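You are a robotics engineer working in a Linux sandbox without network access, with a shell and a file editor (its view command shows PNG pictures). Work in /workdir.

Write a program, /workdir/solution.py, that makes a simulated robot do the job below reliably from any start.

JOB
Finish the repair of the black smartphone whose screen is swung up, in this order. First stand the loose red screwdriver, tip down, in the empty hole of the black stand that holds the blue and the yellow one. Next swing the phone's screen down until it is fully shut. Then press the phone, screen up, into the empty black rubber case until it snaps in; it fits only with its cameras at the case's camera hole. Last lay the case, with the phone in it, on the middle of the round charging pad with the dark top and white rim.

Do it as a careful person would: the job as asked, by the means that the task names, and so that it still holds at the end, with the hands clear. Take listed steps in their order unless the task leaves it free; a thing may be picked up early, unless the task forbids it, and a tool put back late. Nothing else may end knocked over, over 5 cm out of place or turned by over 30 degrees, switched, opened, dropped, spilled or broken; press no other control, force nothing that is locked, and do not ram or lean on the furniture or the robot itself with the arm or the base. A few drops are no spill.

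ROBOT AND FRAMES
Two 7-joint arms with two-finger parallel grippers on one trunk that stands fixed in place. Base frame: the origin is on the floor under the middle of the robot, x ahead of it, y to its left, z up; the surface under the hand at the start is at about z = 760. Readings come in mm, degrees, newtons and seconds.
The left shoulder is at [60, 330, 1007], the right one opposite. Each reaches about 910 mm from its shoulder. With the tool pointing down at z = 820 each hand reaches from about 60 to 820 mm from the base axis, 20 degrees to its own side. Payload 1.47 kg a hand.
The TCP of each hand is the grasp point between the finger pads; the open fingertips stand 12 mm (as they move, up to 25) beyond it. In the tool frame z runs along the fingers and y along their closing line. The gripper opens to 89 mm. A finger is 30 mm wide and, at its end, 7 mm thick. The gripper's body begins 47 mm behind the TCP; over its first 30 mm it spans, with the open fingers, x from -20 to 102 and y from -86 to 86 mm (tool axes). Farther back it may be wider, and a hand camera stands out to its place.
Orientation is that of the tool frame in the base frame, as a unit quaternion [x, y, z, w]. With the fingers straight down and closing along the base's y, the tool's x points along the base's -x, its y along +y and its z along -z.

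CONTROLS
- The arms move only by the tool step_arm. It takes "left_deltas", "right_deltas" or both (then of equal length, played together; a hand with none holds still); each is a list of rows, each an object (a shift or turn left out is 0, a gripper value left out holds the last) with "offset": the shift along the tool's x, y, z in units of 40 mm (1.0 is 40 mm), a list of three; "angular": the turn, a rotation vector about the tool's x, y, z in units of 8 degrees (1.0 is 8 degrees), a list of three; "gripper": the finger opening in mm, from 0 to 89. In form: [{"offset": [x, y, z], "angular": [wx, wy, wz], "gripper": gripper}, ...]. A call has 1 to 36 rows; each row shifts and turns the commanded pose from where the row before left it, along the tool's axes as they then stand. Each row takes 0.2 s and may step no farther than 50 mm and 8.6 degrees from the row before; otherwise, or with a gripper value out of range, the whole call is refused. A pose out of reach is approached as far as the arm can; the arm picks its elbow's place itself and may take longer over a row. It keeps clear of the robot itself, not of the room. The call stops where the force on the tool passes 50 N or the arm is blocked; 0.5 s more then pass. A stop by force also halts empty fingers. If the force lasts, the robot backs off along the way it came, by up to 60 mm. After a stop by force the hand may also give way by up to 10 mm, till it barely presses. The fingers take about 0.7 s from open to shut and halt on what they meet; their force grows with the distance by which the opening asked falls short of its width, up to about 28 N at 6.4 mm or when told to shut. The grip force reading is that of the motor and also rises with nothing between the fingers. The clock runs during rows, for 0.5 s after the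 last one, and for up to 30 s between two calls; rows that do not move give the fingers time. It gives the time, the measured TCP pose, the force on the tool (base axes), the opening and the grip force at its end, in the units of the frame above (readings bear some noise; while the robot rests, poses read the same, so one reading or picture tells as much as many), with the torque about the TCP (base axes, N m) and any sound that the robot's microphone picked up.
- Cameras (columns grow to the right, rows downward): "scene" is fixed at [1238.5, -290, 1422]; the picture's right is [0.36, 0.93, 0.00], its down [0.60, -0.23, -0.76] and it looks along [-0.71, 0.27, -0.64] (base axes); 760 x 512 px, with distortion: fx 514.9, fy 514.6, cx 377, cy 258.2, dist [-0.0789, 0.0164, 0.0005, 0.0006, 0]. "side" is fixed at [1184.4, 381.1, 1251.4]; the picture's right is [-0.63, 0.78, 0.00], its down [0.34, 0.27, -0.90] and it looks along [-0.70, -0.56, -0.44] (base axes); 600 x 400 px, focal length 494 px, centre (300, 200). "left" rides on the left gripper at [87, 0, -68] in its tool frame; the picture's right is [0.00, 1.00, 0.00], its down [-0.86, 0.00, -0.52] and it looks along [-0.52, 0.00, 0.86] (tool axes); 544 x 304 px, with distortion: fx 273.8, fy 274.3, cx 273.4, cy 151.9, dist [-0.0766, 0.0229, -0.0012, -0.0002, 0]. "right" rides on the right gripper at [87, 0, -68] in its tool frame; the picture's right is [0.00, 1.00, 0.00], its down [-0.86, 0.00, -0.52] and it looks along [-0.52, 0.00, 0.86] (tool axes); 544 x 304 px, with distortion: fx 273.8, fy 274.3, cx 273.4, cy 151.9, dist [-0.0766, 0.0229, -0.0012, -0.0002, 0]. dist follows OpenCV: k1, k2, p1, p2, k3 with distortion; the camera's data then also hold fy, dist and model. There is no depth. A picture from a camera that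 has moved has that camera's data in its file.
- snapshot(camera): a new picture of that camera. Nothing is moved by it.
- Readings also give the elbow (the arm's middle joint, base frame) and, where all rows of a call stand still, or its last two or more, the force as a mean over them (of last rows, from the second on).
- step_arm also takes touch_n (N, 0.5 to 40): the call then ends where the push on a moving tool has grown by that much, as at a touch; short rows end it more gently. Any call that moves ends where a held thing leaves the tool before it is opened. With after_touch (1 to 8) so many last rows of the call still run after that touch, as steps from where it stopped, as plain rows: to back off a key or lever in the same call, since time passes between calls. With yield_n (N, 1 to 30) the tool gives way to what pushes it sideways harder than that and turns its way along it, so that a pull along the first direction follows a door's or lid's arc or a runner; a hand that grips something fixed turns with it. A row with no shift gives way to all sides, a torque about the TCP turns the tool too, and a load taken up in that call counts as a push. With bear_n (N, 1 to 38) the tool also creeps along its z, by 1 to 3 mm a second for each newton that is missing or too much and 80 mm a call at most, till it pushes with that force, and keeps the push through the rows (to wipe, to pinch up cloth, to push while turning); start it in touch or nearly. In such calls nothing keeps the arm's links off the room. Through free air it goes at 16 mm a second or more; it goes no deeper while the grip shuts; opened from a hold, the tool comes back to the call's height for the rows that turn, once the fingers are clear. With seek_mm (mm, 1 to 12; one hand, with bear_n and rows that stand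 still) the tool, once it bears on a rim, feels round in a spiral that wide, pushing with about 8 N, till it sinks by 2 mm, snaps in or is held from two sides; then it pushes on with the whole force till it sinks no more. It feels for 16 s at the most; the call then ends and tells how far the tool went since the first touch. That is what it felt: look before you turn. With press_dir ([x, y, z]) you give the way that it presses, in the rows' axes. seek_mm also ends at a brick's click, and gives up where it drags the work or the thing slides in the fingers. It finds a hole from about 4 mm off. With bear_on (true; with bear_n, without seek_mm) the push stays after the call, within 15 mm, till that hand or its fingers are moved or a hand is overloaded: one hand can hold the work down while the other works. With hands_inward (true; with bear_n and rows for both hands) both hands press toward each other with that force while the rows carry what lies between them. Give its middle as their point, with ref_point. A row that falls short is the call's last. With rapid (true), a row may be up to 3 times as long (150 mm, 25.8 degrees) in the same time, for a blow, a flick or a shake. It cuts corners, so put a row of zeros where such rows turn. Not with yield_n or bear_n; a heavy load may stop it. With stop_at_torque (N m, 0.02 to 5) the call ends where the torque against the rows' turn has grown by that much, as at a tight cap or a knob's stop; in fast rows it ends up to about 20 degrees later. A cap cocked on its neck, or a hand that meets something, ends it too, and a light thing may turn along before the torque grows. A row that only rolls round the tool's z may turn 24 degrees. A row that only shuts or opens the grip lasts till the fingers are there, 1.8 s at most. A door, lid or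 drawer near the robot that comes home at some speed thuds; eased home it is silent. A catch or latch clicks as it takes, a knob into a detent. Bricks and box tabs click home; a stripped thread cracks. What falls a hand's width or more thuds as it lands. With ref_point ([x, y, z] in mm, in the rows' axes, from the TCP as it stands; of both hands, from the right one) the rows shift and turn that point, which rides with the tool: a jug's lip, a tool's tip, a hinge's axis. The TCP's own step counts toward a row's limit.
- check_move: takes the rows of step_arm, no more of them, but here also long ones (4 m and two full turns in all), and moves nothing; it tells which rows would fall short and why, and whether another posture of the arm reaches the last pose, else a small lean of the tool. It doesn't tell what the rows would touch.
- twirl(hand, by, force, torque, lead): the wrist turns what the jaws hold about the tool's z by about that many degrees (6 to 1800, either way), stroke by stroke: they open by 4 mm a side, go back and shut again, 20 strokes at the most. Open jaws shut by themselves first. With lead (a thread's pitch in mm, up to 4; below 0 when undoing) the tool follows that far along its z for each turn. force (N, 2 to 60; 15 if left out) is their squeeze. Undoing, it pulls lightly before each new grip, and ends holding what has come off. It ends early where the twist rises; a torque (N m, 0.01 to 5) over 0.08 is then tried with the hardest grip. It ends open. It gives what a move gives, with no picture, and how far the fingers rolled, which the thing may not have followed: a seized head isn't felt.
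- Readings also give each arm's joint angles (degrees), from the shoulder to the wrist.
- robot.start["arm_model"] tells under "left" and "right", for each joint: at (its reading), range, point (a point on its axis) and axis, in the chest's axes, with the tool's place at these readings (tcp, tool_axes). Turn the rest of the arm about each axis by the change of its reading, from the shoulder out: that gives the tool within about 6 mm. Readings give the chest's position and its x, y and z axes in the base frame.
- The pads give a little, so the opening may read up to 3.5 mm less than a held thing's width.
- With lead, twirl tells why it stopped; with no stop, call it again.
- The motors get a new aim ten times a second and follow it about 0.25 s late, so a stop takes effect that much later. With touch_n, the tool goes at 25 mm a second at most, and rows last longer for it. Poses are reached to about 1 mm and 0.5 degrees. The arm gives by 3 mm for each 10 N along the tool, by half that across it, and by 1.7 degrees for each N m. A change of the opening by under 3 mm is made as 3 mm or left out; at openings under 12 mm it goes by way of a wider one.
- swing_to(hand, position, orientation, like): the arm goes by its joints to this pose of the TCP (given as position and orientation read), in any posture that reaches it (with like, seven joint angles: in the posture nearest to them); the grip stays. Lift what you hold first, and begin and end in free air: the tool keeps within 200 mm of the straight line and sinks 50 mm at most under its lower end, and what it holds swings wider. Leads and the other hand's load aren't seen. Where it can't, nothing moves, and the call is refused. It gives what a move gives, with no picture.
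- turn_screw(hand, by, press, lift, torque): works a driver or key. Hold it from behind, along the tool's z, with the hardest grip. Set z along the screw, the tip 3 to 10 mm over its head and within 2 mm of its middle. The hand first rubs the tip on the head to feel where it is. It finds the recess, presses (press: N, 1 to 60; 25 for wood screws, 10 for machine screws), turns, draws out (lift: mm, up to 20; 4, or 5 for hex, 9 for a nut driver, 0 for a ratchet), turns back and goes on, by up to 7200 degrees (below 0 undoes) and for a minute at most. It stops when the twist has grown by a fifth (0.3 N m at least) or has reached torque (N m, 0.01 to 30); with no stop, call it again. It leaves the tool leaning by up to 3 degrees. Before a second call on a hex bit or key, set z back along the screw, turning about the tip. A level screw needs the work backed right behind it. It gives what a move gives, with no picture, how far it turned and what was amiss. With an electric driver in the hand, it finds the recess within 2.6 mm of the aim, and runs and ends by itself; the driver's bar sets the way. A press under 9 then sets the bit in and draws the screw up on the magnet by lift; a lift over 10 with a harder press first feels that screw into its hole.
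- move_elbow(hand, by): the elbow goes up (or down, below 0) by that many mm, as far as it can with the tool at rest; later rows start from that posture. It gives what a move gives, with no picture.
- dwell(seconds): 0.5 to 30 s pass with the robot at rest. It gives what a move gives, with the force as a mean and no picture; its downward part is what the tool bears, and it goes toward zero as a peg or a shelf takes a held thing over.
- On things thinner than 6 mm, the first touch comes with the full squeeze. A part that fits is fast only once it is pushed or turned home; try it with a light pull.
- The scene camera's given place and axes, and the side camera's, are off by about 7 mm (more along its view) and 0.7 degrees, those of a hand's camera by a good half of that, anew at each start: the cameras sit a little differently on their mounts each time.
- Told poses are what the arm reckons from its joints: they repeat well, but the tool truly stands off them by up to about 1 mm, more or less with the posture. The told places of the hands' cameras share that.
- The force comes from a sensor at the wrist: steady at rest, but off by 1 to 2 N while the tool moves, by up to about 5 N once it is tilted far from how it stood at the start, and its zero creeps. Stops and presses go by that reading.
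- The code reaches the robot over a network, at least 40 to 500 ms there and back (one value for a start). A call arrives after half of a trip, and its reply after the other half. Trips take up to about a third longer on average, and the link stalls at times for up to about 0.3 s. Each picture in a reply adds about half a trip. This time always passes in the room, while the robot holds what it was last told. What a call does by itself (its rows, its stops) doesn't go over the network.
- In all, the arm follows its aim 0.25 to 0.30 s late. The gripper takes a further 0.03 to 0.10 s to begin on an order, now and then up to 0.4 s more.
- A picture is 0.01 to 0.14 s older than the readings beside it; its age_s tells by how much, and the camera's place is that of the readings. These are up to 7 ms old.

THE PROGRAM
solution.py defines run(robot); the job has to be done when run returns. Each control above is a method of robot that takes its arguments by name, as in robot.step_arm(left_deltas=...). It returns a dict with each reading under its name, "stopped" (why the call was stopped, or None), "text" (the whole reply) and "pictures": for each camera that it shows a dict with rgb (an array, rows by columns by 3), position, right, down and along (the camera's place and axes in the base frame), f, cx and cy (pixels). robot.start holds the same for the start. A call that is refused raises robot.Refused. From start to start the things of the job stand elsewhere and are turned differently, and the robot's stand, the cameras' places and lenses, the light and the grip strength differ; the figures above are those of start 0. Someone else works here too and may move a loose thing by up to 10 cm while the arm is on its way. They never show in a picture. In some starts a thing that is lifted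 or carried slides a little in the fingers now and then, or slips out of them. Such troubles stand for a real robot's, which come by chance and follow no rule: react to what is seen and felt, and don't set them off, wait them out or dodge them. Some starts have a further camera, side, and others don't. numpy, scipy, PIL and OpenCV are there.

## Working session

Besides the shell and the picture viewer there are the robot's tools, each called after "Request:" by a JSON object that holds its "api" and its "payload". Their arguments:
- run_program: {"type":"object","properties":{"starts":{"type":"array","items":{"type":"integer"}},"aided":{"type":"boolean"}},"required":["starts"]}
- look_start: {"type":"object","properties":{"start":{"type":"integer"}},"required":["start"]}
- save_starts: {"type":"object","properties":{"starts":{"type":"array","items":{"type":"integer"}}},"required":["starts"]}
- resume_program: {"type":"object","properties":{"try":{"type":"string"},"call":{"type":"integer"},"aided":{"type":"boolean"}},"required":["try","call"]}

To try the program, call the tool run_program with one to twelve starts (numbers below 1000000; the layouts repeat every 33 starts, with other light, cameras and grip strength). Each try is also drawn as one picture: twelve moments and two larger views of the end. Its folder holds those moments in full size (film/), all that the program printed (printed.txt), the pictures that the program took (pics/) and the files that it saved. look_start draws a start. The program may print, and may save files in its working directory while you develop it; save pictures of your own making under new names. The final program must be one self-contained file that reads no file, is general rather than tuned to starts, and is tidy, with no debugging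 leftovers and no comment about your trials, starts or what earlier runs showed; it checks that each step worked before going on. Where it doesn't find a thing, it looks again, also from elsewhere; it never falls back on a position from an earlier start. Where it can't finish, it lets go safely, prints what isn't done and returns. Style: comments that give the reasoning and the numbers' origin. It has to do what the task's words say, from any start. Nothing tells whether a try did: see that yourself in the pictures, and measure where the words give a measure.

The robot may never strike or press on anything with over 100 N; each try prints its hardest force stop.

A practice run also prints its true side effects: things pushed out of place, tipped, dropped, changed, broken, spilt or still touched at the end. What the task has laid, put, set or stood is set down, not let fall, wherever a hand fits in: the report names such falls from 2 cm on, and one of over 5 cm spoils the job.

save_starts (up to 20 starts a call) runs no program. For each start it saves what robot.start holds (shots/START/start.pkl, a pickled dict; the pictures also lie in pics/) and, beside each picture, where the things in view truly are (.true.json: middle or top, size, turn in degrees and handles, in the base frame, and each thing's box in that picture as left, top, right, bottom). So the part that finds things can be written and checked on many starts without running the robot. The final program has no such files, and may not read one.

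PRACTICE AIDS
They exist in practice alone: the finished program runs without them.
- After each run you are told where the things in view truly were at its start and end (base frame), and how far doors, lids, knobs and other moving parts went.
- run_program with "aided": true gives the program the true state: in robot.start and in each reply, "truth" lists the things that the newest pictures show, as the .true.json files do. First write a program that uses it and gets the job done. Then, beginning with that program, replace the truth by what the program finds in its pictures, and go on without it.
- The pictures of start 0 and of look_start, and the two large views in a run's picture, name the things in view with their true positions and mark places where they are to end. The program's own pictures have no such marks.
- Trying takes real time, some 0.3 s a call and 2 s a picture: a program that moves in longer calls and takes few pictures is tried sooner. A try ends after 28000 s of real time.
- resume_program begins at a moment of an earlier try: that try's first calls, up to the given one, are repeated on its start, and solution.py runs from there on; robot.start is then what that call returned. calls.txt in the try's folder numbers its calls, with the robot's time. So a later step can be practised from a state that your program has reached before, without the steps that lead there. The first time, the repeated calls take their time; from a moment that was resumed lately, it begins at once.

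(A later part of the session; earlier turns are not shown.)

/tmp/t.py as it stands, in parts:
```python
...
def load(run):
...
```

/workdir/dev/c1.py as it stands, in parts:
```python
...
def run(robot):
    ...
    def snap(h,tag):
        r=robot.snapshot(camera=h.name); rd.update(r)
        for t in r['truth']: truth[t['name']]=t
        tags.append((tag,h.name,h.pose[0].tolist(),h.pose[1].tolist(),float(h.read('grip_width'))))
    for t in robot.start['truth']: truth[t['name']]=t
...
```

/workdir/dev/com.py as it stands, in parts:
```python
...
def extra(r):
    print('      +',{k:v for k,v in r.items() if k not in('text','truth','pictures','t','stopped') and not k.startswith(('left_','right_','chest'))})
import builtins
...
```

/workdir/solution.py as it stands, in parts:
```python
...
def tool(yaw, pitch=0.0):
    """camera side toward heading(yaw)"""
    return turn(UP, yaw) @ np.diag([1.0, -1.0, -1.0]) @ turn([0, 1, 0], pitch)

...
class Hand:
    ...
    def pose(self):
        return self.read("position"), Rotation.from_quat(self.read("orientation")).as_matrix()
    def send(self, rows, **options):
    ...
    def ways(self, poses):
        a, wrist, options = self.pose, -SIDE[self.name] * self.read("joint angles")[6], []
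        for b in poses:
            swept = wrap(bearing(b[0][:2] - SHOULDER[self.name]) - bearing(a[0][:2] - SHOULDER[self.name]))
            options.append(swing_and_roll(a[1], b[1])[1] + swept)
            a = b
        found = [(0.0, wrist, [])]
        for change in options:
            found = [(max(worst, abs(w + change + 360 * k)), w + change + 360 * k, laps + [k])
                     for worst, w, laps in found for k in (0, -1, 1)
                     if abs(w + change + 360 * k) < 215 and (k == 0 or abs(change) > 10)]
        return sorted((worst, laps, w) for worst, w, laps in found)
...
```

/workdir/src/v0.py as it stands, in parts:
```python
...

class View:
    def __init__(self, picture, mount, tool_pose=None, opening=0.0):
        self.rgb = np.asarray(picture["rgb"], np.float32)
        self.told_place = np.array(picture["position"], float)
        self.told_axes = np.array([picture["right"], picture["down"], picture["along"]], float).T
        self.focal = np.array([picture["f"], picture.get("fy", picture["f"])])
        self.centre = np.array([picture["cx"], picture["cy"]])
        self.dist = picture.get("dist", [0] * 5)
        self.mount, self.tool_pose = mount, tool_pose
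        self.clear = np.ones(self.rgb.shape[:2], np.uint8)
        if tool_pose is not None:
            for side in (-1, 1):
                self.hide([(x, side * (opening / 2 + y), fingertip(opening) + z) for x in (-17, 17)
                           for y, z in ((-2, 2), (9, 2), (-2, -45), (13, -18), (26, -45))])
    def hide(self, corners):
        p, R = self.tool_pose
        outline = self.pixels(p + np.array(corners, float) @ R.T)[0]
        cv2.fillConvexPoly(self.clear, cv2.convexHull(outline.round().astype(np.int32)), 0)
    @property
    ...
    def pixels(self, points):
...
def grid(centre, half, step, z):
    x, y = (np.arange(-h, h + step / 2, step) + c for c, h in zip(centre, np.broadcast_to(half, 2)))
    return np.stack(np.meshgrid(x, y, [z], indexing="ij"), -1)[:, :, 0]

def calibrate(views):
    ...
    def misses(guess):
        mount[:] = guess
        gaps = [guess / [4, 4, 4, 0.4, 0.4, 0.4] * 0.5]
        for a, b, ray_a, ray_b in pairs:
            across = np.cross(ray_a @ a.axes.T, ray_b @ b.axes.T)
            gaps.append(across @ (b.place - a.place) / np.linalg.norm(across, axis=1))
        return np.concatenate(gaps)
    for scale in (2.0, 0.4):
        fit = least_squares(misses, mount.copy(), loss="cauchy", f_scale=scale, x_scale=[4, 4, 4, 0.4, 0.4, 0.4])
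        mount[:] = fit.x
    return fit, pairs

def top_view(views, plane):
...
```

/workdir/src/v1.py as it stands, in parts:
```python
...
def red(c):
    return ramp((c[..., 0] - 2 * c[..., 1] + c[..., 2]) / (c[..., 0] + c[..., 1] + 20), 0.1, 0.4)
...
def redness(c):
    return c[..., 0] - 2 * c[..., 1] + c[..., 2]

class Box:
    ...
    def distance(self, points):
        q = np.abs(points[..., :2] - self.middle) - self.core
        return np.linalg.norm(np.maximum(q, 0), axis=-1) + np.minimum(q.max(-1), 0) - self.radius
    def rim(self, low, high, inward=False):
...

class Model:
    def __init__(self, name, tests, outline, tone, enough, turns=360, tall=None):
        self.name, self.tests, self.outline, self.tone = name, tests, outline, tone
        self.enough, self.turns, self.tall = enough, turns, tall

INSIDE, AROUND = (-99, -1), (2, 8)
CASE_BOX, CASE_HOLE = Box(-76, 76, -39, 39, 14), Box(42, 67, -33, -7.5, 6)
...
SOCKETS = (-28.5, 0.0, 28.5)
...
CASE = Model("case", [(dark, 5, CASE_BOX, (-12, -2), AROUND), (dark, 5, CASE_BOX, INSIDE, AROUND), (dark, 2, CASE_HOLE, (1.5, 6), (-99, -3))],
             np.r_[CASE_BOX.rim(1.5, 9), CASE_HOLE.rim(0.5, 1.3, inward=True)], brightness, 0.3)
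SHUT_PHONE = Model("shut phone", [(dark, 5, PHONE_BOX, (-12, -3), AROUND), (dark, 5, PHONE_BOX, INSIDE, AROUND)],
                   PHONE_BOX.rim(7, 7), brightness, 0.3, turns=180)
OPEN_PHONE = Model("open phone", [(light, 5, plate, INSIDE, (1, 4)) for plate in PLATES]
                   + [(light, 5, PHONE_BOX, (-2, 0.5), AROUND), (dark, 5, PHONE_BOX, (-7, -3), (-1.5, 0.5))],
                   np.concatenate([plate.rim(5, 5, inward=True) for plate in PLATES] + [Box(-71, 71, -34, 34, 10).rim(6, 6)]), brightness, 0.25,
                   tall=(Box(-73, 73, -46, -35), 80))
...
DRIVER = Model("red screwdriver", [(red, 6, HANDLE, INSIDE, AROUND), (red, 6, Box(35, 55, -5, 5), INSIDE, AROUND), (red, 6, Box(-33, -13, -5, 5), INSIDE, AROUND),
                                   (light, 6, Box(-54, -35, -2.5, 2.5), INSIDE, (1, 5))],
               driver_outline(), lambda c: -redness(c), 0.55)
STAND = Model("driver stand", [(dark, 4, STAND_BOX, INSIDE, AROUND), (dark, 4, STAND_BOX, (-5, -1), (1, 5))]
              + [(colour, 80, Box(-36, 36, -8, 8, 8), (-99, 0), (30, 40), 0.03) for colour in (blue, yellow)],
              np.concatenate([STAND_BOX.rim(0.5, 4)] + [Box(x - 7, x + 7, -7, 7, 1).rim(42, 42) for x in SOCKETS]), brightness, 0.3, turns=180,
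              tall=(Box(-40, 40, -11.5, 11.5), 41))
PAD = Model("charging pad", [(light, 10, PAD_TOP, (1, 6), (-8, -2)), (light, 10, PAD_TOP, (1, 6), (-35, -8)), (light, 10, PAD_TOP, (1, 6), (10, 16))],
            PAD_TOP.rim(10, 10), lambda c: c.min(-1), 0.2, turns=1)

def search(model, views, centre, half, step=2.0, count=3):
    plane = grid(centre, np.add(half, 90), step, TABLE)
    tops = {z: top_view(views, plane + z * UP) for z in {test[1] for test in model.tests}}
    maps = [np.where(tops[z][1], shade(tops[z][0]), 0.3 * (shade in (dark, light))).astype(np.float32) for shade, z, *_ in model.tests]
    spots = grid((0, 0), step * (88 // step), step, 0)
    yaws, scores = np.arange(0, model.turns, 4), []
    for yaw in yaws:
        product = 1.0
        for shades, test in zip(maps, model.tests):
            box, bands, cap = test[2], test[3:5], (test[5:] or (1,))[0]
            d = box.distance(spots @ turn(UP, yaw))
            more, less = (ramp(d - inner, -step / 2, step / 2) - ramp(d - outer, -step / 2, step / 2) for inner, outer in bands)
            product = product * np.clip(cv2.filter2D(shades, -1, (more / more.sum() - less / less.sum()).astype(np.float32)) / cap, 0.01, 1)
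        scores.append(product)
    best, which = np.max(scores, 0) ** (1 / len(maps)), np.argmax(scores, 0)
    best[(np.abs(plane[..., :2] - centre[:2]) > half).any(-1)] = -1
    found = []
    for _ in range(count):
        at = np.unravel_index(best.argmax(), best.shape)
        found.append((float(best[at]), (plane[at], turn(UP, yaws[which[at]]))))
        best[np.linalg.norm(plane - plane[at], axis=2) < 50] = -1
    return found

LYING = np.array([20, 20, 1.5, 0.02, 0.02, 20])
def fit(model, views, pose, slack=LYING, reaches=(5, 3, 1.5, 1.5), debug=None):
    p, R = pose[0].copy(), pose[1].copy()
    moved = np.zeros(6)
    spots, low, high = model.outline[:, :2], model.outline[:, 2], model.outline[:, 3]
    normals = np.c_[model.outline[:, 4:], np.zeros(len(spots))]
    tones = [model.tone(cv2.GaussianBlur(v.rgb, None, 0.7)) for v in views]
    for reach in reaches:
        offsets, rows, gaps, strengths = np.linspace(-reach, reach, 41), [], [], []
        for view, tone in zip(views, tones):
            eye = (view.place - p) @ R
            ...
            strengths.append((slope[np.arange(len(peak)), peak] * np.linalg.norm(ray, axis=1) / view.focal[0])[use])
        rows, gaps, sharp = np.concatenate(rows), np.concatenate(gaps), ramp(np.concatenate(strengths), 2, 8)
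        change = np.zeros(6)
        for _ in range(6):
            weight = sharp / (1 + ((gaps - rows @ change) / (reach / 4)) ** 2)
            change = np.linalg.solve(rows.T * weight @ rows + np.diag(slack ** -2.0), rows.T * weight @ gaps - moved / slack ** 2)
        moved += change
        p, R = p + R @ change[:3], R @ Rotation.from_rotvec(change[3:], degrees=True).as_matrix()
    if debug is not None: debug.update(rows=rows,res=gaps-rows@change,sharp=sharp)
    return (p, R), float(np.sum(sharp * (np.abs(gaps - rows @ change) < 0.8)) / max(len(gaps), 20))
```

View /workdir/v/a.png

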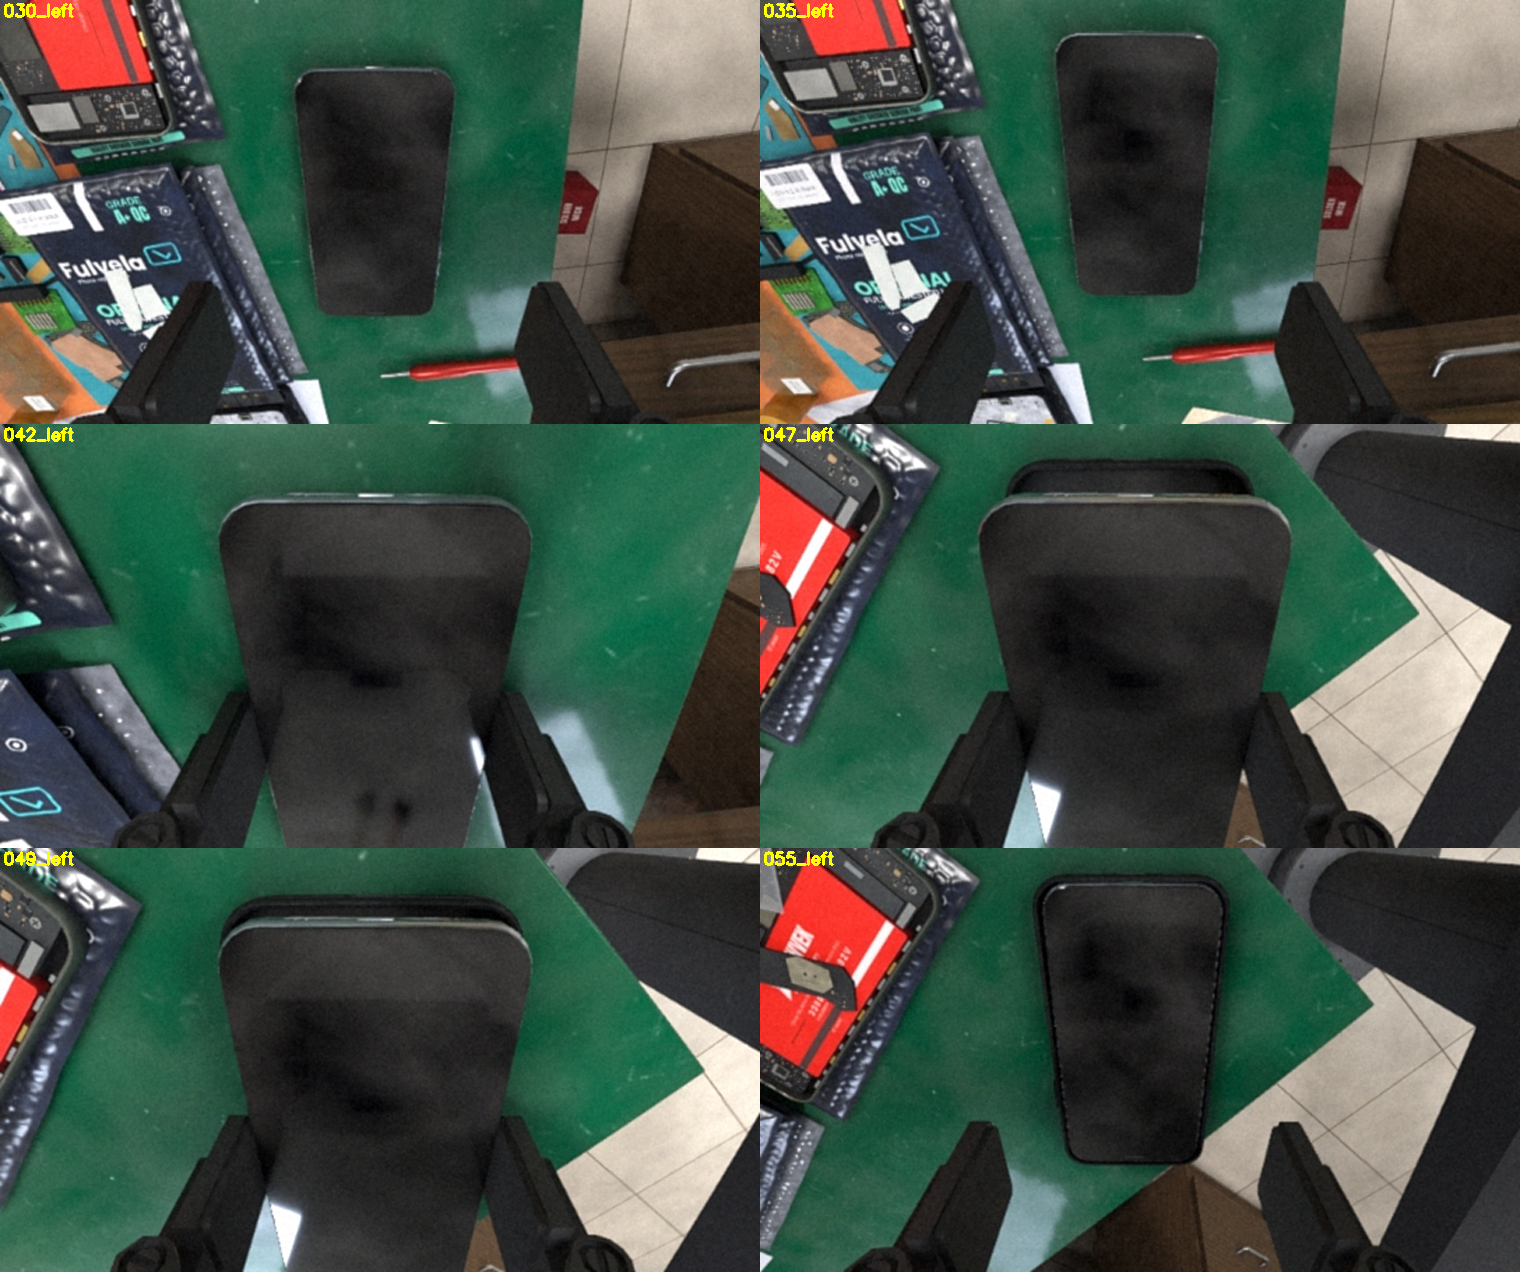

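```bash
cd /workdir; mkdir -p old; cp -r src old/src_a
cat > src/m0.py <<'EOF'
import itertools

import cv2
import numpy as np
from scipy import ndimage
from scipy.optimize import least_squares
from scipy.spatial.transform import Rotation

UP = np.array([0.0, 0.0, 1.0])
TABLE = 760.0
CRUISE = TABLE + 160
HIGH = TABLE + 300
CAMERA_AT = np.array([87.0, 0.0, -68.0])
CAMERA_LEAN = 31.2
SIDE = {"left": 1, "right": -1}


class Trouble(Exception):
    """A step can't go on as planned."""


def unit(v):
    return np.asarray(v, float) / np.linalg.norm(v)
def turn(axis, degrees):
    return Rotation.from_rotvec(unit(axis) * degrees, degrees=True).as_matrix()
def heading(degrees):
    return np.array([np.cos(np.radians(degrees)), np.sin(np.radians(degrees)), 0.0])
def bearing(v):
    return float(np.degrees(np.arctan2(v[1], v[0])))
def wrap(degrees):
    return (degrees + 180) % 360 - 180
def apart(a, b):
    return float(np.linalg.norm(np.subtract(a[:2], b[:2])))
def tool(yaw, pitch=0.0):
    """camera side toward heading(yaw)"""
    return turn(UP, yaw) @ np.diag([1.0, -1.0, -1.0]) @ turn([0, 1, 0], pitch)
def fingertip(opening):
    return float(np.interp(opening, [0, 12, 30, 50, 72, 80, 89], [23.8, 24.8, 24.5, 22.4, 17.6, 15.2, 11.6]))


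class Pose:
    def __init__(self, p, R):
        self.p, self.R = np.array(p, float), R
    @property
    def yaw(self):
        return bearing(self.R[:, 0])
    def point(self, local):
        return self.p + np.asarray(local, float) @ self.R.T
    def local(self, points):
        return (np.asarray(points, float) - self.p) @ self.R
    def __mul__(self, other):
        return Pose(self.point(other.p), self.R @ other.R)
    def inverse(self):
        return Pose(-self.p @ self.R, self.R.T)
    def __add__(self, shift):
        return Pose(self.p + shift, self.R)
    def at_height(self, z):
        return self + (z - self.p[2]) * UP
    def at_least(self, z):
        return self.at_height(max(z, self.p[2]))


def swing_and_roll(a, b):
    axis = np.cross(a.R[:, 2], b.R[:, 2])
    swing = axis / (np.linalg.norm(axis) + 1e-12) * np.degrees(np.arctan2(np.linalg.norm(axis), a.R[:, 2] @ b.R[:, 2]))
    rest = (Rotation.from_rotvec(swing, degrees=True).as_matrix() @ a.R).T @ b.R
    return swing, bearing(rest[:, 0])

def path(start, poses, laps, step, angle):
    line = [start]
    for b, lap in zip(poses, laps):
        a = line[-1]
        swing, roll = swing_and_roll(a, b)
        roll += 360 * lap
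        n = int(max(np.linalg.norm(b.p - a.p) / step, np.hypot(np.linalg.norm(swing), roll) / angle)) + 1
        line += [Pose(a.p + (b.p - a.p) * t, Rotation.from_rotvec(swing * t, degrees=True).as_matrix() @ a.R @ turn(UP, roll * t))
                 for t in np.arange(1, n + 1) / n]
    return line

def to_rows(line):
    return [{"offset": (a.local(b.p) / 40).tolist(),
             "angular": (Rotation.from_matrix(a.R.T @ b.R).as_rotvec(degrees=True) / 8).tolist()}
            for a, b in zip(line, line[1:])]


class Hand:
    def __init__(self, robot, name, readings):
        self.robot, self.name, self.readings = robot, name, readings
        self.shoulder = np.array([60.0, 330.0 * SIDE[name], 1007.0])
        self.home, self.home_joints = self.pose, self.read("joint angles").tolist()
        self.mount = np.zeros(6)
        self.sounds = []
        self.load = None
        self.grip_pose = None
        self.load_width = 0.0

    def read(self, key):
        return np.array(self.readings[self.name + "_" + key], float)
    @property
    def pose(self):
        return Pose(self.read("position"), Rotation.from_quat(self.read("orientation")).as_matrix())
    @property
    def opening(self):
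        return float(self.read("grip_width"))

    def take(self, reply):
        self.readings.update(reply)
        if reply.get("heard"):
            self.sounds.append(str(reply["heard"]))
        return reply.get("stopped")
    def heard(self, *words):
        return any(word in sound for sound in self.sounds for word in words)

    def send(self, rows, **options):
        for i in range(0, len(rows), 36):
            stopped = self.take(self.robot.step_arm(**{self.name + "_deltas": rows[i:i + 36]}, **options))
            if stopped:
                return stopped
        return None

    def plan(self, poses):
        wrist = -SIDE[self.name] * self.read("joint angles")[6]
        ways = [(0.0, wrist, [])]
        for a, b in zip([self.pose] + poses, poses):
            change = swing_and_roll(a, b)[1] + wrap(bearing(b.p - self.shoulder) - bearing(a.p - self.shoulder))
            turning = np.trace(a.R.T @ b.R) < 2.97
            ways = [(max(worst, abs(w + change + 360 * k), 100) + 20 * abs(k), w + change + 360 * k, laps + [k])
                    for worst, w, laps in ways for k in ((0, -1, 1) if turning else (0,)) if abs(w + change + 360 * k) < 215]
        for _, _, laps in sorted(ways)[:3]:
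            rows = to_rows(path(self.pose, poses, laps, 400, 60))
            if not any("short" in key for key in self.robot.check_move(**{self.name + "_deltas": rows})):
                return laps
        return None

    def go(self, *poses, laps=None, step=45, angle=8):
        laps = laps or [0] * len(poses)
        stopped = self.send(to_rows(path(self.pose, poses, laps, step, angle)))
        if self.load and self.opening < self.load_width - 4:
            name, self.load = self.load.name, None
            raise Trouble(f"the {name} slipped out of the fingers")
        if stopped and "held thing" not in stopped:
            raise Trouble(f"the {self.name} arm was {stopped}")
        if np.linalg.norm(self.pose.p - poses[-1].p) > 3:
            self.send(to_rows(path(self.pose, poses[-1:], [0], step, angle)))
        if np.linalg.norm(self.pose.p - poses[-1].p) > 5:
            raise Trouble(f"the {self.name} arm fell short")

    def route(self, goal, height=CRUISE):
        return [self.pose.at_least(height), goal.at_least(height), goal]

    def travel(self, goal, then=(), height=CRUISE, **pace):
        poses = self.route(goal, height)
        laps = self.plan(poses + list(then))
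        if laps:
            self.go(*poses, laps=laps[:len(poses)], **pace)
        return bool(laps)

    def go_home(self):
        self.go(self.pose.at_least(HIGH))
        self.take(self.robot.swing_to(hand=self.name, position=self.home.p.tolist(), like=self.home_joints,
                                      orientation=Rotation.from_matrix(self.home.R).as_quat().tolist()))

    def park(self):
        spot = Pose([350, 450 * SIDE[self.name], HIGH + 30], tool(0))
        if np.linalg.norm(self.pose.p - spot.p) > 20 and not self.travel(spot, height=HIGH):
            self.go_home()
            self.travel(spot)

    def settle(self, goal):
        for _ in range(4):
            now = self.pose
            twist = Rotation.from_matrix(now.R.T @ goal.R).as_rotvec(degrees=True)
            if apart(goal.p, now.p) < 0.25 and np.linalg.norm(twist) < 0.2:
                break
            self.send([{"offset": (0.6 * now.local(goal.p) / 40).tolist(), "angular": (0.6 * twist / 8).tolist()}])

    def touch(self, goal, force=3.0, step=2.0):
        return bool(self.send(to_rows(path(self.pose, [goal], [0], step, 2)), touch_n=force))

    def press_until(self, *sounds):
        for force in (12, 24, 32, 38):
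            if not self.heard(*sounds):
                self.send([{}] * 6, bear_n=force)
        return self.heard(*sounds)

    def set_opening(self, opening):
        self.load = None
        self.send([{"gripper": opening}])

    def grasp(self, model, pose):
        self.send([{"gripper": 0}])
        if not model.width - 4 < self.opening < model.width + 2:
            raise Trouble(f"the fingers shut to {self.opening:.0f} mm, not on the {model.name}")
        self.load, self.load_width, self.grip_pose = model, self.opening, self.pose.inverse() * pose

    def look(self, past_load=True):
        reply = self.robot.snapshot(camera=self.name)
        self.take(reply)
        view = View(reply["pictures"][self.name], self.mount, self.pose, self.opening)
        if self.load and past_load:
            view.hide(self.grip_pose.point(self.load.hull))
        return view

    def look_at(self, point, yaw, pitch, height=CRUISE):
        R = tool(yaw, pitch)
        along, camera = R @ turn([0, 1, 0], -CAMERA_LEAN) @ UP, R @ CAMERA_AT
        pose = Pose(point - camera + along * (height + camera[2] - point[2]) / along[2], R)
        return self.look() if self.travel(pose, height=height) else None
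EOF
python3 - <<'EOF'
import re
s=open('src/v0.py').read()
s=s[s.index('class View'):]
s=s.replace("""        p, R = self.tool_pose
        outline = self.pixels(p + np.array(corners, float) @ R.T)[0]
""","""        outline = self.pixels(self.tool_pose.point(corners))[0]
""").replace("""        fit = least_squares(misses, mount.copy(), loss="cauchy", f_scale=scale, x_scale=[4, 4, 4, 0.4, 0.4, 0.4])
        mount[:] = fit.x
    return fit, pairs
""","""        mount[:] = least_squares(misses, mount.copy(), loss="cauchy", f_scale=scale, x_scale=[4, 4, 4, 0.4, 0.4, 0.4]).x
""")
open('src/v0.py','w').write('\n'+s)
s=open('src/v1.py').read()
s=s.replace("""    def __init__(self, name, tests, outline, tone, enough, turns=360, tall=None):
        self.name, self.tests, self.outline, self.tone = name, tests, outline, tone
        self.enough, self.turns, self.tall = enough, turns, tall
""","""    def __init__(self, name, tests, outline, tone, enough, turns=360, tall=None, size=(0, 0, 0)):
        self.name, self.tests, self.outline, self.tone = name, tests, outline, tone
        self.enough, self.turns, self.tall = enough, turns, tall
        self.width = size[1]
        self.hull = (np.array(list(itertools.product((-1, 1), (-1, 1), (0, 2)))) * size / 2)
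""")
s=s.replace("CASE_HOLE.rim(0.5, 1.3, inward=True)], brightness, 0.3)","CASE_HOLE.rim(0.5, 1.3, inward=True)], brightness, 0.38)")
s=s.replace("PHONE_BOX.rim(7, 7), brightness, 0.3, turns=180)","""PHONE_BOX.rim(7, 7), brightness, 0.3, turns=180, size=(146, 72, 8))
CASED_PHONE = Model("phone in its case", CASE.tests[:2], CASE_BOX.rim(1.5, 9), brightness, 0.3, turns=180, size=(152, 78, 10))""")
s=s.replace("lambda c: -redness(c), 0.55)","lambda c: -redness(c), 0.5, size=(110, 12, 12))")
s=s.replace("brightness, 0.3, turns=180,\n","brightness, 0.4, turns=180,\n").replace("lambda c: c.min(-1), 0.2, turns=1)","lambda c: c.min(-1), 0.38, turns=1)")
s=s.replace("(plane[at], turn(UP, yaws[which[at]]))))","Pose(plane[at], turn(UP, yaws[which[at]]))))")
s=s.replace("p, R = pose[0].copy(), pose[1].copy()","p, R = pose.p, pose.R").replace(", debug=None):","):").replace("    if debug is not None: debug.update(rows=rows,res=gaps-rows@change,sharp=sharp)\n","").replace("return (p, R), float(","return Pose(p, R), float(")
open('src/v1.py','w').write(s)
EOF
cat > src/j0.py <<'EOF'

def like(model, pose, before):
    """Of a symmetric thing's two poses, the one nearer to how it lay before."""
    flipped = model.turns == 180 and abs(wrap(pose.yaw - before.yaw)) > 90
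    return Pose(pose.p, pose.R @ turn(UP, 180 * flipped))

def recognise(model, views, near, half):
    score, pose = search(model, views, near.p, half, count=1)[0]
    pose, support = fit(model, views, like(model, pose, near), model.slack)
    note('recognise', model, pose, len(views), round(score, 2), round(support, 2))
    return pose if score >= model.enough and support >= 0.5 else None


class Bench:
    def __init__(self, robot):
        readings = dict(robot.start)
        self.hands = [Hand(robot, name, readings) for name in SIDE]
        self.views = [View(robot.start["pictures"][hand.name], hand.mount, hand.pose, hand.opening) for hand in self.hands]
        self.poses = {}
        self.close_views = []

    def survey(self, shift=(0, 0), twist=0):
        for hand in self.hands:
            if shift[0] or shift[1]:
                self.make_room(hand)
            side = SIDE[hand.name]
            for x, y, z, yaw, pitch in ((420, 220, 25, -90, 0), (490, 200, 25, -15, 25), (400, 200, 25, 20, 10), (440, 200, -40, 90, 0)):
                if hand.travel(Pose([x + shift[0], (y + shift[1]) * side, HIGH + z], tool((yaw + twist) * side, pitch)), height=HIGH - 40):
                    self.views.append(hand.look())
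            calibrate([view for view in self.views if view.mount is hand.mount])
            hand.park()

    def make_room(self, hand):
        for other in self.hands:
            if other is not hand:
                other.park()

    def hands_near(self, point):
        busy = [hand for hand in self.hands if hand.load]
        return busy or sorted(self.hands, key=lambda hand: apart(point, hand.shoulder))

    def look_closely(self, point):
        for hand in self.hands_near(point):
            self.make_room(hand)
            outward, views = bearing(point - hand.shoulder), []
            first = 1 if wrap(hand.pose.yaw - outward) > 0 else -1
            for yaw, pitch in ((60, 20), (-60, 20), (0, 10), (130, 0), (-130, 0)):
                view = hand.look_at(point, outward + first * yaw, pitch) if len(views) < 2 else None
                views += [view] if view else []
            if len(views) == 2:
                return views
        return []

    def inspect(self, model, guess):
        for _ in range(2):
            self.close_views = self.look_closely(guess.p)
            if not self.close_views:
                return None
            pose = recognise(model, self.close_views, guess, 115)
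            if pose is None or apart(pose.p, guess.p) < 40:
                break
            guess = pose
        return pose

    def guesses(self, model):
        if model in self.poses:
            yield self.poses[model]
        for attempt in range(3):
            if attempt:
                self.views = []
                self.survey(*(((60, -70), 35), ((-50, 80), -35))[attempt - 1])
            found = search(model, self.views, np.array([500, 0]), (330, 700), 2.5)
            ranked = []
            for score, pose in found:
                views = sorted(self.views, key=lambda view: apart(view.place, pose.p))[:4]
                ranked.append((score * fit(model, views, pose)[1], pose))
                note('guess', model, pose, round(score, 2), round(ranked[-1][0], 2))
            yield from (pose for _, pose in sorted(ranked, key=lambda entry: -entry[0]))

    def find(self, model):
        for guess in self.guesses(model):
            pose = self.inspect(model, guess)
            if pose:
                self.poses[model] = like(model, pose, self.poses.get(model, pose))
                return self.poses[model]
        raise Trouble(f"the {model.name} is nowhere to be seen")

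    def choose(self, point, options):
        for attempt in range(2):
            for hand in self.hands_near(point):
                self.make_room(hand)
                if attempt:
                    hand.go_home()
                for option, poses in options:
                    if hand.travel(poses[0], then=poses[1:]):
                        return hand, option
        raise Trouble("neither arm reaches")

    def close_in(self, hand, model, hover):
        for _ in range(3):
            before, view = self.poses[model], hand.look()
            pose, support = fit(model, [view], before, model.slack)
            note('close_in', model, pose, round(support, 2))
            if support < 0.6 or apart(pose.p, before.p) > 6:
                raise Trouble(f"the {model.name} is not where it was")
            self.poses[model] = pose
            if apart(pose.p, before.p) < 2.5:
                return pose
            hand.go(hover(pose))
        raise Trouble(f"the {model.name} doesn't lie still")


IN_FINGERS = np.array([8, 0.5, 3, 0.02, 10, 0.5])

def watch_load(hand):
    pose, support = fit(hand.load, [hand.look(past_load=False)], hand.pose * hand.grip_pose, IN_FINGERS, (12, 8, 5, 3, 1.5, 1.5))
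    note('watch', hand.load, pose, round(support, 2), (hand.pose.inverse() * pose).p - hand.grip_pose.p)
    if support < 0.4:
        raise Trouble(f"the {hand.load.name} has shifted in the fingers")
    hand.grip_pose = hand.pose.inverse() * pose
EOF
cat > src/j1.py <<'EOF'

DRIVER_TIP = np.array([-55.0, 0.0, 6.0])
SOCKET_FLOOR, SOCKET_TOP = TABLE + 4, TABLE + 42

def socket_colours(bench):
    stand = bench.find(STAND)
    sockets = [stand.point([x, 0, 0]) for x in SOCKETS]
    colours = []
    for socket in sockets:
        seen = [view.colours(grid(socket, 9, 1.0, TABLE + 100))[0] for view in bench.close_views]
        colours.append({shade: min(float(shade(c).mean()) for c in seen) for shade in (red, blue, yellow)})
    note('sockets', STAND, stand, [[round(v, 2) for v in c.values()] for c in colours])
    empty = int(np.argmin([c[blue] + c[yellow] for c in colours]))
    sides = [stand.yaw + a for a in ((180, 155, 205, 135, 225), (90, -90), (0, -25, 25, -45, 45))[empty]]
    return sockets[empty], sides, colours[empty][red] > 0.15

def driver_grip(driver, lean):
    R = tool(driver.yaw + 180, lean)
    p = driver.point(DRIVER_TIP + [80 + 1.3 * (30 - lean), 0, 0]) - R @ [-10, 0, 20]
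    lowest = np.radians(lean)
    return Pose(p, R).at_height(driver.point([25, 0, 0])[2] + 24.8 * np.cos(lowest) + 15 * np.sin(lowest) + 0.3)

def driver_upright(grip_pose, socket, side, tip_height):
    axis = grip_pose.R[:, 0]
    R = tool(side, np.degrees(np.arctan2(axis[0], -axis[2])))
    return Pose(np.r_[socket[:2], tip_height] - R @ grip_pose.point(DRIVER_TIP), R)

def stand_driver(bench):
    socket, sides, standing = socket_colours(bench)
    if standing:
        return
    driver = bench.find(DRIVER)
    options = []
    for lean, side in itertools.product((30, 20), sides):
        grip = driver_grip(driver, lean)
        over, home = (driver_upright(grip.inverse() * driver, socket, side, z) for z in (TABLE + 110, SOCKET_FLOOR))
        options.append(((lean, side), [grip + 60 * UP, grip, grip.at_height(over.p[2]), over, home, home + -70 * home.R[:, 2]]))
    hand, (lean, side) = bench.choose((driver.p + socket) / 2, options)
    hand.set_opening(35)
    driver = bench.close_in(hand, DRIVER, lambda pose: driver_grip(pose, lean) + 60 * UP)
    grip = driver_grip(driver, lean)
    hand.go(grip + 12 * UP)
    hand.touch(grip, 4)
    hand.grasp(DRIVER, driver)
    hand.go(grip + 30 * UP, step=10)
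    watch_load(hand)

    for attempt in range(4):
        over = driver_upright(hand.grip_pose, socket, side, TABLE + 110)
        if not hand.travel(over, then=[over.at_height(over.p[2] - 106)], height=over.p[2], step=30):
            raise Trouble("the arm can't bring the screwdriver to the stand")
        hand.go(over + -56 * UP, step=20)
        watch_load(hand)
        hand.go(driver_upright(hand.grip_pose, socket, side, SOCKET_TOP + 8))
        hand.touch(driver_upright(hand.grip_pose, socket, side, SOCKET_FLOOR - 3), 3, step=3)
        driver = hand.pose * hand.grip_pose
        view = hand.look(past_load=False)
        neck = red(view.colours(driver.point(grid((-27, 0), (3, 2), 1.0, 6)))[0]).mean()
        note('inserted', DRIVER, driver, driver.point(DRIVER_TIP) - socket, neck)
        if driver.point(DRIVER_TIP)[2] < SOCKET_FLOOR + 12 and neck < 0.3:
            break
        hand.go(hand.pose.at_height(over.p[2]), step=15)
        socket, sides, _ = socket_colours(bench)
        side = min(sides, key=lambda other: abs(wrap(other - side)))
    else:
        raise Trouble("the screwdriver doesn't go into the hole")
    hand.set_opening(24)
    hand.go(hand.pose + -70 * hand.pose.R[:, 2], step=20)
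    if not socket_colours(bench)[2]:
        raise Trouble("the screwdriver isn't in the stand")


def shut_screen(bench):
    def arc(phone, flip):
        R = tool(phone.yaw + flip)
        angles = np.radians([125, 125, *range(115, 14, -10)])
        spots = [(0, -45 + 58 * np.cos(a), 8 + 58 * np.sin(a)) for a in angles]
        spots = [(0, 0, 105), (*spots[0][:2], 105), *spots[1:], (0, 29, 18)]
        return [Pose(phone.point(spot) + fingertip(0) * UP, R) for spot in spots]

    phone = bench.find(OPEN_PHONE)
    hand, flip = bench.choose(phone.p, [(flip, arc(phone, flip)[::4]) for flip in (0, 180)])
    hand.set_opening(0)
    phone = bench.close_in(hand, OPEN_PHONE, lambda pose: arc(pose, flip)[0])
    hand.sounds.clear()
    poses = arc(phone, flip)
    hand.go(*poses[1:3], step=20)
    hand.go(*poses[3:], step=7)
    bench.poses[SHUT_PHONE] = phone
    hand.touch(poses[-1] + -14 * UP)
    note('screen touch', None, None, hand.pose.p[2] - fingertip(0) - TABLE)
    latched = hand.press_until("click")
    note('screen pressed', None, None, hand.pose.p[2] - fingertip(0) - TABLE, hand.sounds, hand.read('force'))
    hand.go(hand.pose + 60 * UP)
    if not latched:
        raise Trouble("the screen didn't click shut")


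HAND_OUTLINE = [Box(-40, 40, -90, 90, 20), Box(0, 112, -30, 30, 10)]

def room_by_stand(bench, pose):
    rods = bench.poses[STAND].point([[x, 0, 0] for x in SOCKETS])
    return min(box.distance(pose.local(rods)).min() for box in HAND_OUTLINE) - 10

def flat_grip(thing, flip, along=-5, clear=2.3, width=72):
    return Pose(thing.point([along, 0, 0]) + (fingertip(width) + clear) * UP, tool(thing.yaw + flip))

def case_phone(bench):
    case, phone = bench.find(CASE), bench.find(SHUT_PHONE)
    options = []
    for flip in sorted((0, 180), key=lambda flip: -min(room_by_stand(bench, flat_grip(case, flip)), 60)):
        pick, place = flat_grip(phone, flip), flat_grip(case, flip)
        options.append((flip, [pick + 70 * UP, pick, pick + 30 * UP, place + 30 * UP, place]))
    hand, flip = bench.choose((phone.p + case.p) / 2, options)
    hand.set_opening(85)
    phone = bench.close_in(hand, SHUT_PHONE, lambda pose: flat_grip(pose, flip) + 70 * UP)
    pick = flat_grip(phone.at_height(TABLE), flip)
    hand.go(pick + 15 * UP)
    hand.touch(pick, 4, step=3)
    hand.grasp(SHUT_PHONE, phone.at_height(TABLE))
    watch_load(hand)
    level = hand.pose.p[2]
    hand.go(pick + 30 * UP, step=10)

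    def above(case, gap, shift=(0, 0)):
        pose = Pose(case.p, turn(UP, case.yaw)) * hand.grip_pose.inverse()
        pose = Pose(pose.p, tool(pose.yaw))
        return Pose(pose.point([*shift, 0]), pose.R).at_height(level + 10 + gap)

    goal = above(case, 20)
    laps = hand.plan([goal])
    hand.go(goal, laps=laps, step=25, angle=6)
    views = []
    for side in (-1, 1):
        hand.go(above(case, 7, (-10, 12 * side)), step=15)
        views.append(hand.look())
    seen, support = fit(CASED_PHONE, views, case, reaches=(3, 2, 1.5, 1.5))
    note('peek', CASE, seen, round(support, 2), case.local(seen.p), wrap(seen.yaw - case.yaw))
    if support < 0.6:
        raise Trouble("the case is not where it was")
    case = seen
    watch_load(hand)
    hand.go(above(case, 4), step=10)
    hand.settle(above(case, 4))
    hand.touch(above(case, -6), 2.5, step=1.5)
    rise = hand.pose.p[2] - level
    note('rise', SHUT_PHONE, hand.pose * hand.grip_pose, rise, hand.pose.p - above(case, 0).p)
    hand.look()
    if rise > 8.8:
        hand.send([{}] * 3, bear_n=6, seek_mm=3)
        note('seek', SHUT_PHONE, hand.pose * hand.grip_pose, hand.pose.p[2] - level)
    phone = hand.pose * hand.grip_pose
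    hand.set_opening(80)
    hand.go(hand.pose + 60 * UP, step=20)
    hand.look()
    hand.set_opening(20)
    centre = Pose(phone.p, hand.pose.R).at_height(TABLE + fingertip(20))
    hand.go(centre + 22 * UP)
    hand.sounds.clear()
    hand.touch(centre + 6 * UP, step=1.5)
    note('top', SHUT_PHONE, phone, hand.pose.p[2] - centre.p[2])
    snapped = hand.press_until("snap")
    note('pressed', SHUT_PHONE, phone, hand.pose.p[2] - centre.p[2], hand.sounds, hand.read('force'))
    hand.go(hand.pose + 60 * UP)
    bench.poses[CASED_PHONE] = like(CASED_PHONE, phone.at_height(TABLE), case)
    if not snapped:
        raise Trouble("the phone didn't snap in")

def lay_on_pad(bench):
    bench.find(CASED_PHONE)
    bench.find(PAD)
EOF
cat > src/j9.py <<'EOF'

def let_go(bench):
    for hand in bench.hands:
        if hand.load:
            hand.touch(hand.pose.at_height(TABLE + 10), 3, step=5)
            hand.set_opening(min(hand.opening + 12, 89))
        hand.go(hand.pose.at_least(CRUISE), step=30)


STEPS = [("stand the red screwdriver in its hole", stand_driver), ("shut the phone's screen", shut_screen),
         ("press the phone into its case", case_phone), ("lay the case on the charging pad", lay_on_pad)]

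def run(robot):
    bench = Bench(robot)
    bench.survey()
    for number, (name, step) in enumerate(STEPS):
        for attempt in range(4):
            try:
                step(bench)
                break
            except Trouble as trouble:
                print(f"Trying to {name}: {trouble}.")
                let_go(bench)
        else:
            print("Not done: " + "; ".join(name for name, _ in STEPS[number:]) + ".")
            break
    for hand in bench.hands:
        hand.park()
EOF
cat > dev/note.py <<'EOF'

import builtins, pickle, time
np.set_printoptions(precision=1, suppress=True, linewidth=200)
_log=open('log.txt','w'); _T={}; _S={'t':0,'n':0}
def log(*a): builtins.print('t%.0f #%d'%(_S['t'],_S['n']),*a,file=_log,flush=True)
def print(*a): builtins.print(*a); log('!!',*a)
_NAMES={'case':('black phone case',180),'phone in its case':('black phone case',180),'open phone':('black smartphone',180),'shut phone':('black smartphone',180),'red screwdriver':('red precision screwdriver',-90),'driver stand':('black driver stand',90),'charging pad':('charging pad',0)}
def note(tag,model,pose,*a):
    s=''
    if model is not None:
        n,dy=_NAMES[model.name]; t=_T.get(n); s='%s %s yaw %.1f'%(model.name,pose.p,pose.yaw)
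        if t:
            c=np.array(t.get('centre',t.get('top')),float); mid=pose.point([0,0,6 if model is DRIVER else 3])
            s+=' ERR %s %.1f tilt %s/%.0f'%(mid-c,(pose.yaw-t['yaw']-dy+model.turns/2)%model.turns-model.turns/2,t.get('tilt'),np.degrees(np.arcsin(np.clip(pose.R[2,0],-1,1))))
    log(tag,s,*[round(x,2) if isinstance(x,float) else x for x in a])
class _Spy:
    def __init__(s,robot): s.r=robot; s.start=robot.start; s.Refused=robot.Refused; s.see(robot.start)
    def see(s,r):
        _S['t']=r.get('t',_S['t'])
        for t in r.get('truth') or []: _T[t['name']]=t
    def __getattr__(s,n):
        def f(**k):
            r=getattr(s.r,n)(**k); _S['n']+=1; s.see(r)
            if n=='check_move' and any('short' in x for x in r): log('   short',list(k)[0],r['text'][:110].replace('\n',' '))
            if r.get('stopped') and 'as much as was asked' not in r['stopped']: log('   STOP',r['stopped'][:100])
            if r.get('heard'): log('   heard',r['heard'])
            if n=='swing_to': log('   swing',k['hand'])
            return r
        return f
_views=[]
_look=Hand.look
def _mylook(self,past_load=True):
    v=_look(self,past_load); _views.append(dict(n=_S['n'],hand=self.name,p=self.pose.p,R=self.pose.R,w=self.opening,mount=self.mount.copy(),load=self.load and self.load.name,grip=self.load and (self.grip_pose.p,self.grip_pose.R),truth={k:_T[k] for k,_ in _NAMES.values() if k in _T},q=self.read('joint angles')))
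    return v
Hand.look=_mylook
_run=run
def run(robot):
    t=time.time()
    try: _run(_Spy(robot))
    finally:
        pickle.dump(_views,open('views.pkl','wb')); log('end, real %.0f s'%(time.time()-t))
EOF
python3 - <<'EOF'
s=open('src/v1.py').read()
s=s.replace("LYING = np.array([20, 20, 1.5, 0.02, 0.02, 20])\n","")
s=s.replace("class Model:","LYING = np.array([20, 20, 1.5, 0.02, 0.02, 20])\nclass Model:")
s=s.replace("size=(0, 0, 0)):","size=(0, 0, 0), slack=LYING):").replace("        self.width = size[1]\n","        self.width, self.slack = size[1], slack\n")
open('src/v1.py','w').write(s)
EOF
cat > mk.sh <<'EOF'
#!/bin/bash
cd /workdir; cat src/m0.py src/v0.py src/v1.py src/v2.py src/j0.py src/j1.py $(ls src/j[2-8].py 2>/dev/null) src/j9.py dev/note.py "$@" > solution.py; python3 -m py_compile solution.py && echo built
EOF
chmod +x mk.sh; ./mk.sh
```

```text
built
```

Request:
{"api": "run_program", "payload": {"starts": [0], "aided": true}}

```text
start 0: the program crashed; ended at 138 s after 101 calls; force stops 0; side effects: none; picture: runs/021_start0/film.png
truly, at the start (base frame, mm): red precision screwdriver middle [643.0, 205.0, 766.0], turned -135.0 degrees; front driver stand hole top [475.0, -178.0, 764.0], turned -135.0 degrees; phone screen middle [600.0, 52.0, 804.0], turned to 95.0 degrees (shut 0.0, open 115.0); black phone case middle [418.0, -40.0, 765.0], turned -94.0 degrees; charging pad top [676.0, -218.0, 770.0], turned 144.0 degrees; blue precision screwdriver middle [498.0, -198.0, 819.0], turned -135.0 degrees; yellow precision screwdriver middle [518.0, -218.0, 819.0], turned -135.0 degrees; black driver stand middle [495.0, -198.0, 781.0], turned -135.0 degrees; black speaker module middle [560.0, -87.0, 772.0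], turned 163.0 degrees; grey loudspeaker middle [579.0, -155.0, 763.0], turned -135.0 degrees; red phone battery middle [557.0, -84.0, 768.0], turned -139.0 degrees; opened phone middle [564.0, -92.0, 767.0], turned -139.0 degrees; flat screen pouch middle [564.0, -91.0, 762.0], turned -134.0 degrees; clear zip bag middle [598.0, -166.0, 765.0], its own corners [[550.0, -114.0, 775.0], [528.0, -184.0, 767.0], [647.0, -219.0, 761.0], [668.0, -148.0, 762.0]], 100% lying open; wireless charging pad cord middle [632.0, -247.0, 782.0]; black sub board middle [614.0, -133.0, 762.0], turned -135.0 degrees
truly, at the end (base frame, mm): red precision screwdriver middle [551.0, -197.0, 766.0], turned -132.0 degrees; front driver stand hole top [475.0, -178.0, 764.0], turned -135.0 degrees; phone screen middle [600.0, 52.0, 804.0], turned to 95.0 degrees (shut 0.0, open 115.0); black phone case middle [418.0, -40.0, 765.0], turned -94.0 degrees; charging pad top [676.0, -218.0, 770.0], turned 144.0 degrees; black phone battery middle [570.0, 87.0, 763.0], turned -143.0 degrees; black smartphone middle [577.0, 82.0, 763.0], turned -143.0 degrees; screen connector middle [595.0, 72.0, 764.0], turned to 0.0 degrees (shut 0.0, open 45.0); patterned cloth scrap middle [756.0, 304.0, 760.0], its own corners [[799.0, 368.0, 760.0], [682.0, 327.0, 760.0], [712.0, 241.0, 760.0], [829.0, 281.0, 760.0]], 100% lying open; battery connector middle [578.0, 59.0, 764.0], turned to 0.0 degrees (shut 0.0, open 45.0); black computer mouse middle [776.0, 317.0, 777.0], turned -157.0 degrees; right mouse button middle [805.0, 312.0, 780.0], slid to -0.0 (shut 0.0, open 1.0); left mouse button middle [793.0, 340.0, 781.0], slid to -0.0 (shut 0.0, open 1.0); white paper slip middle [800.0, 149.0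, 760.0], its own corners [[824.0, 225.0, 760.0], [721.0, 136.0, 760.0], [775.0, 73.0, 760.0], [879.0, 161.0, 760.0]], 100% lying open; black card tray middle [810.0, 129.0, 772.0], turned -64.0 degrees; mouse wheel middle [802.0, 329.0, 778.0], turned to -0.0 degrees (shut 0.0, open 360.0)
truly, parts that move: phone screen turns from 0 (shut) to 115 (open) degrees: 95 at the start, 95 to 95 on the way, 95 at the end; battery connector turns from 0 (shut) to 45 (open) degrees: 0 at the start, 0 to 0 on the way, 0 at the end; screen connector turns from 0 (shut) to 45 (open) degrees: 0 at the start, 0 to 0 on the way, 0 at the end; right mouse button slides from 0 (shut) to 1 (open) mm: -0 at the start, -0 to -0 on the way, -0 at the end; left mouse button slides from 0 (shut) to 1 (open) mm: -0 at the start, -0 to -0 on the way, -0 at the end; mouse wheel turns from 0 (shut) to 360 (open) degrees: -0 at the start, -0 to -0 on the way, -0 at the end
Trying to stand the red screwdriver in its hole: the red screwdriver slipped out of the fingers.
Trying to stand the red screwdriver in its hole: the left arm fell short.
Trying to stand the red screwdriver in its hole: the left arm fell short.
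Trying to stand the red screwdriver in its hole: the left arm fell short.
Not done: stand the red screwdriver in its hole; shut the phone's screen; press the phone into its case; lay the case on the charging pad.
Traceback (most recent call last):
  File "solution.py", line 828, in run
    try: _run(_Spy(robot))
         ~~~~^^^^^^^^^^^^^
  File "solution.py", line 789, in run
    hand.park()
    ~~~~~~~~~^^
  File "solution.py", line 166, in park
    self.go_home()
    ~~~~~~~~~~~~^^
  File "solution.py", line 159, in go_home
    self.go(self.pose.at_least(HIGH))
    ~~~~~~~^^^^^^^^^^^^^^^^^^^^^^^^^^
  File "solution.py", line 146, in go
    raise Trouble(f"the {self.name} arm fell short")
<run_path>.Trouble: the left arm fell short
```

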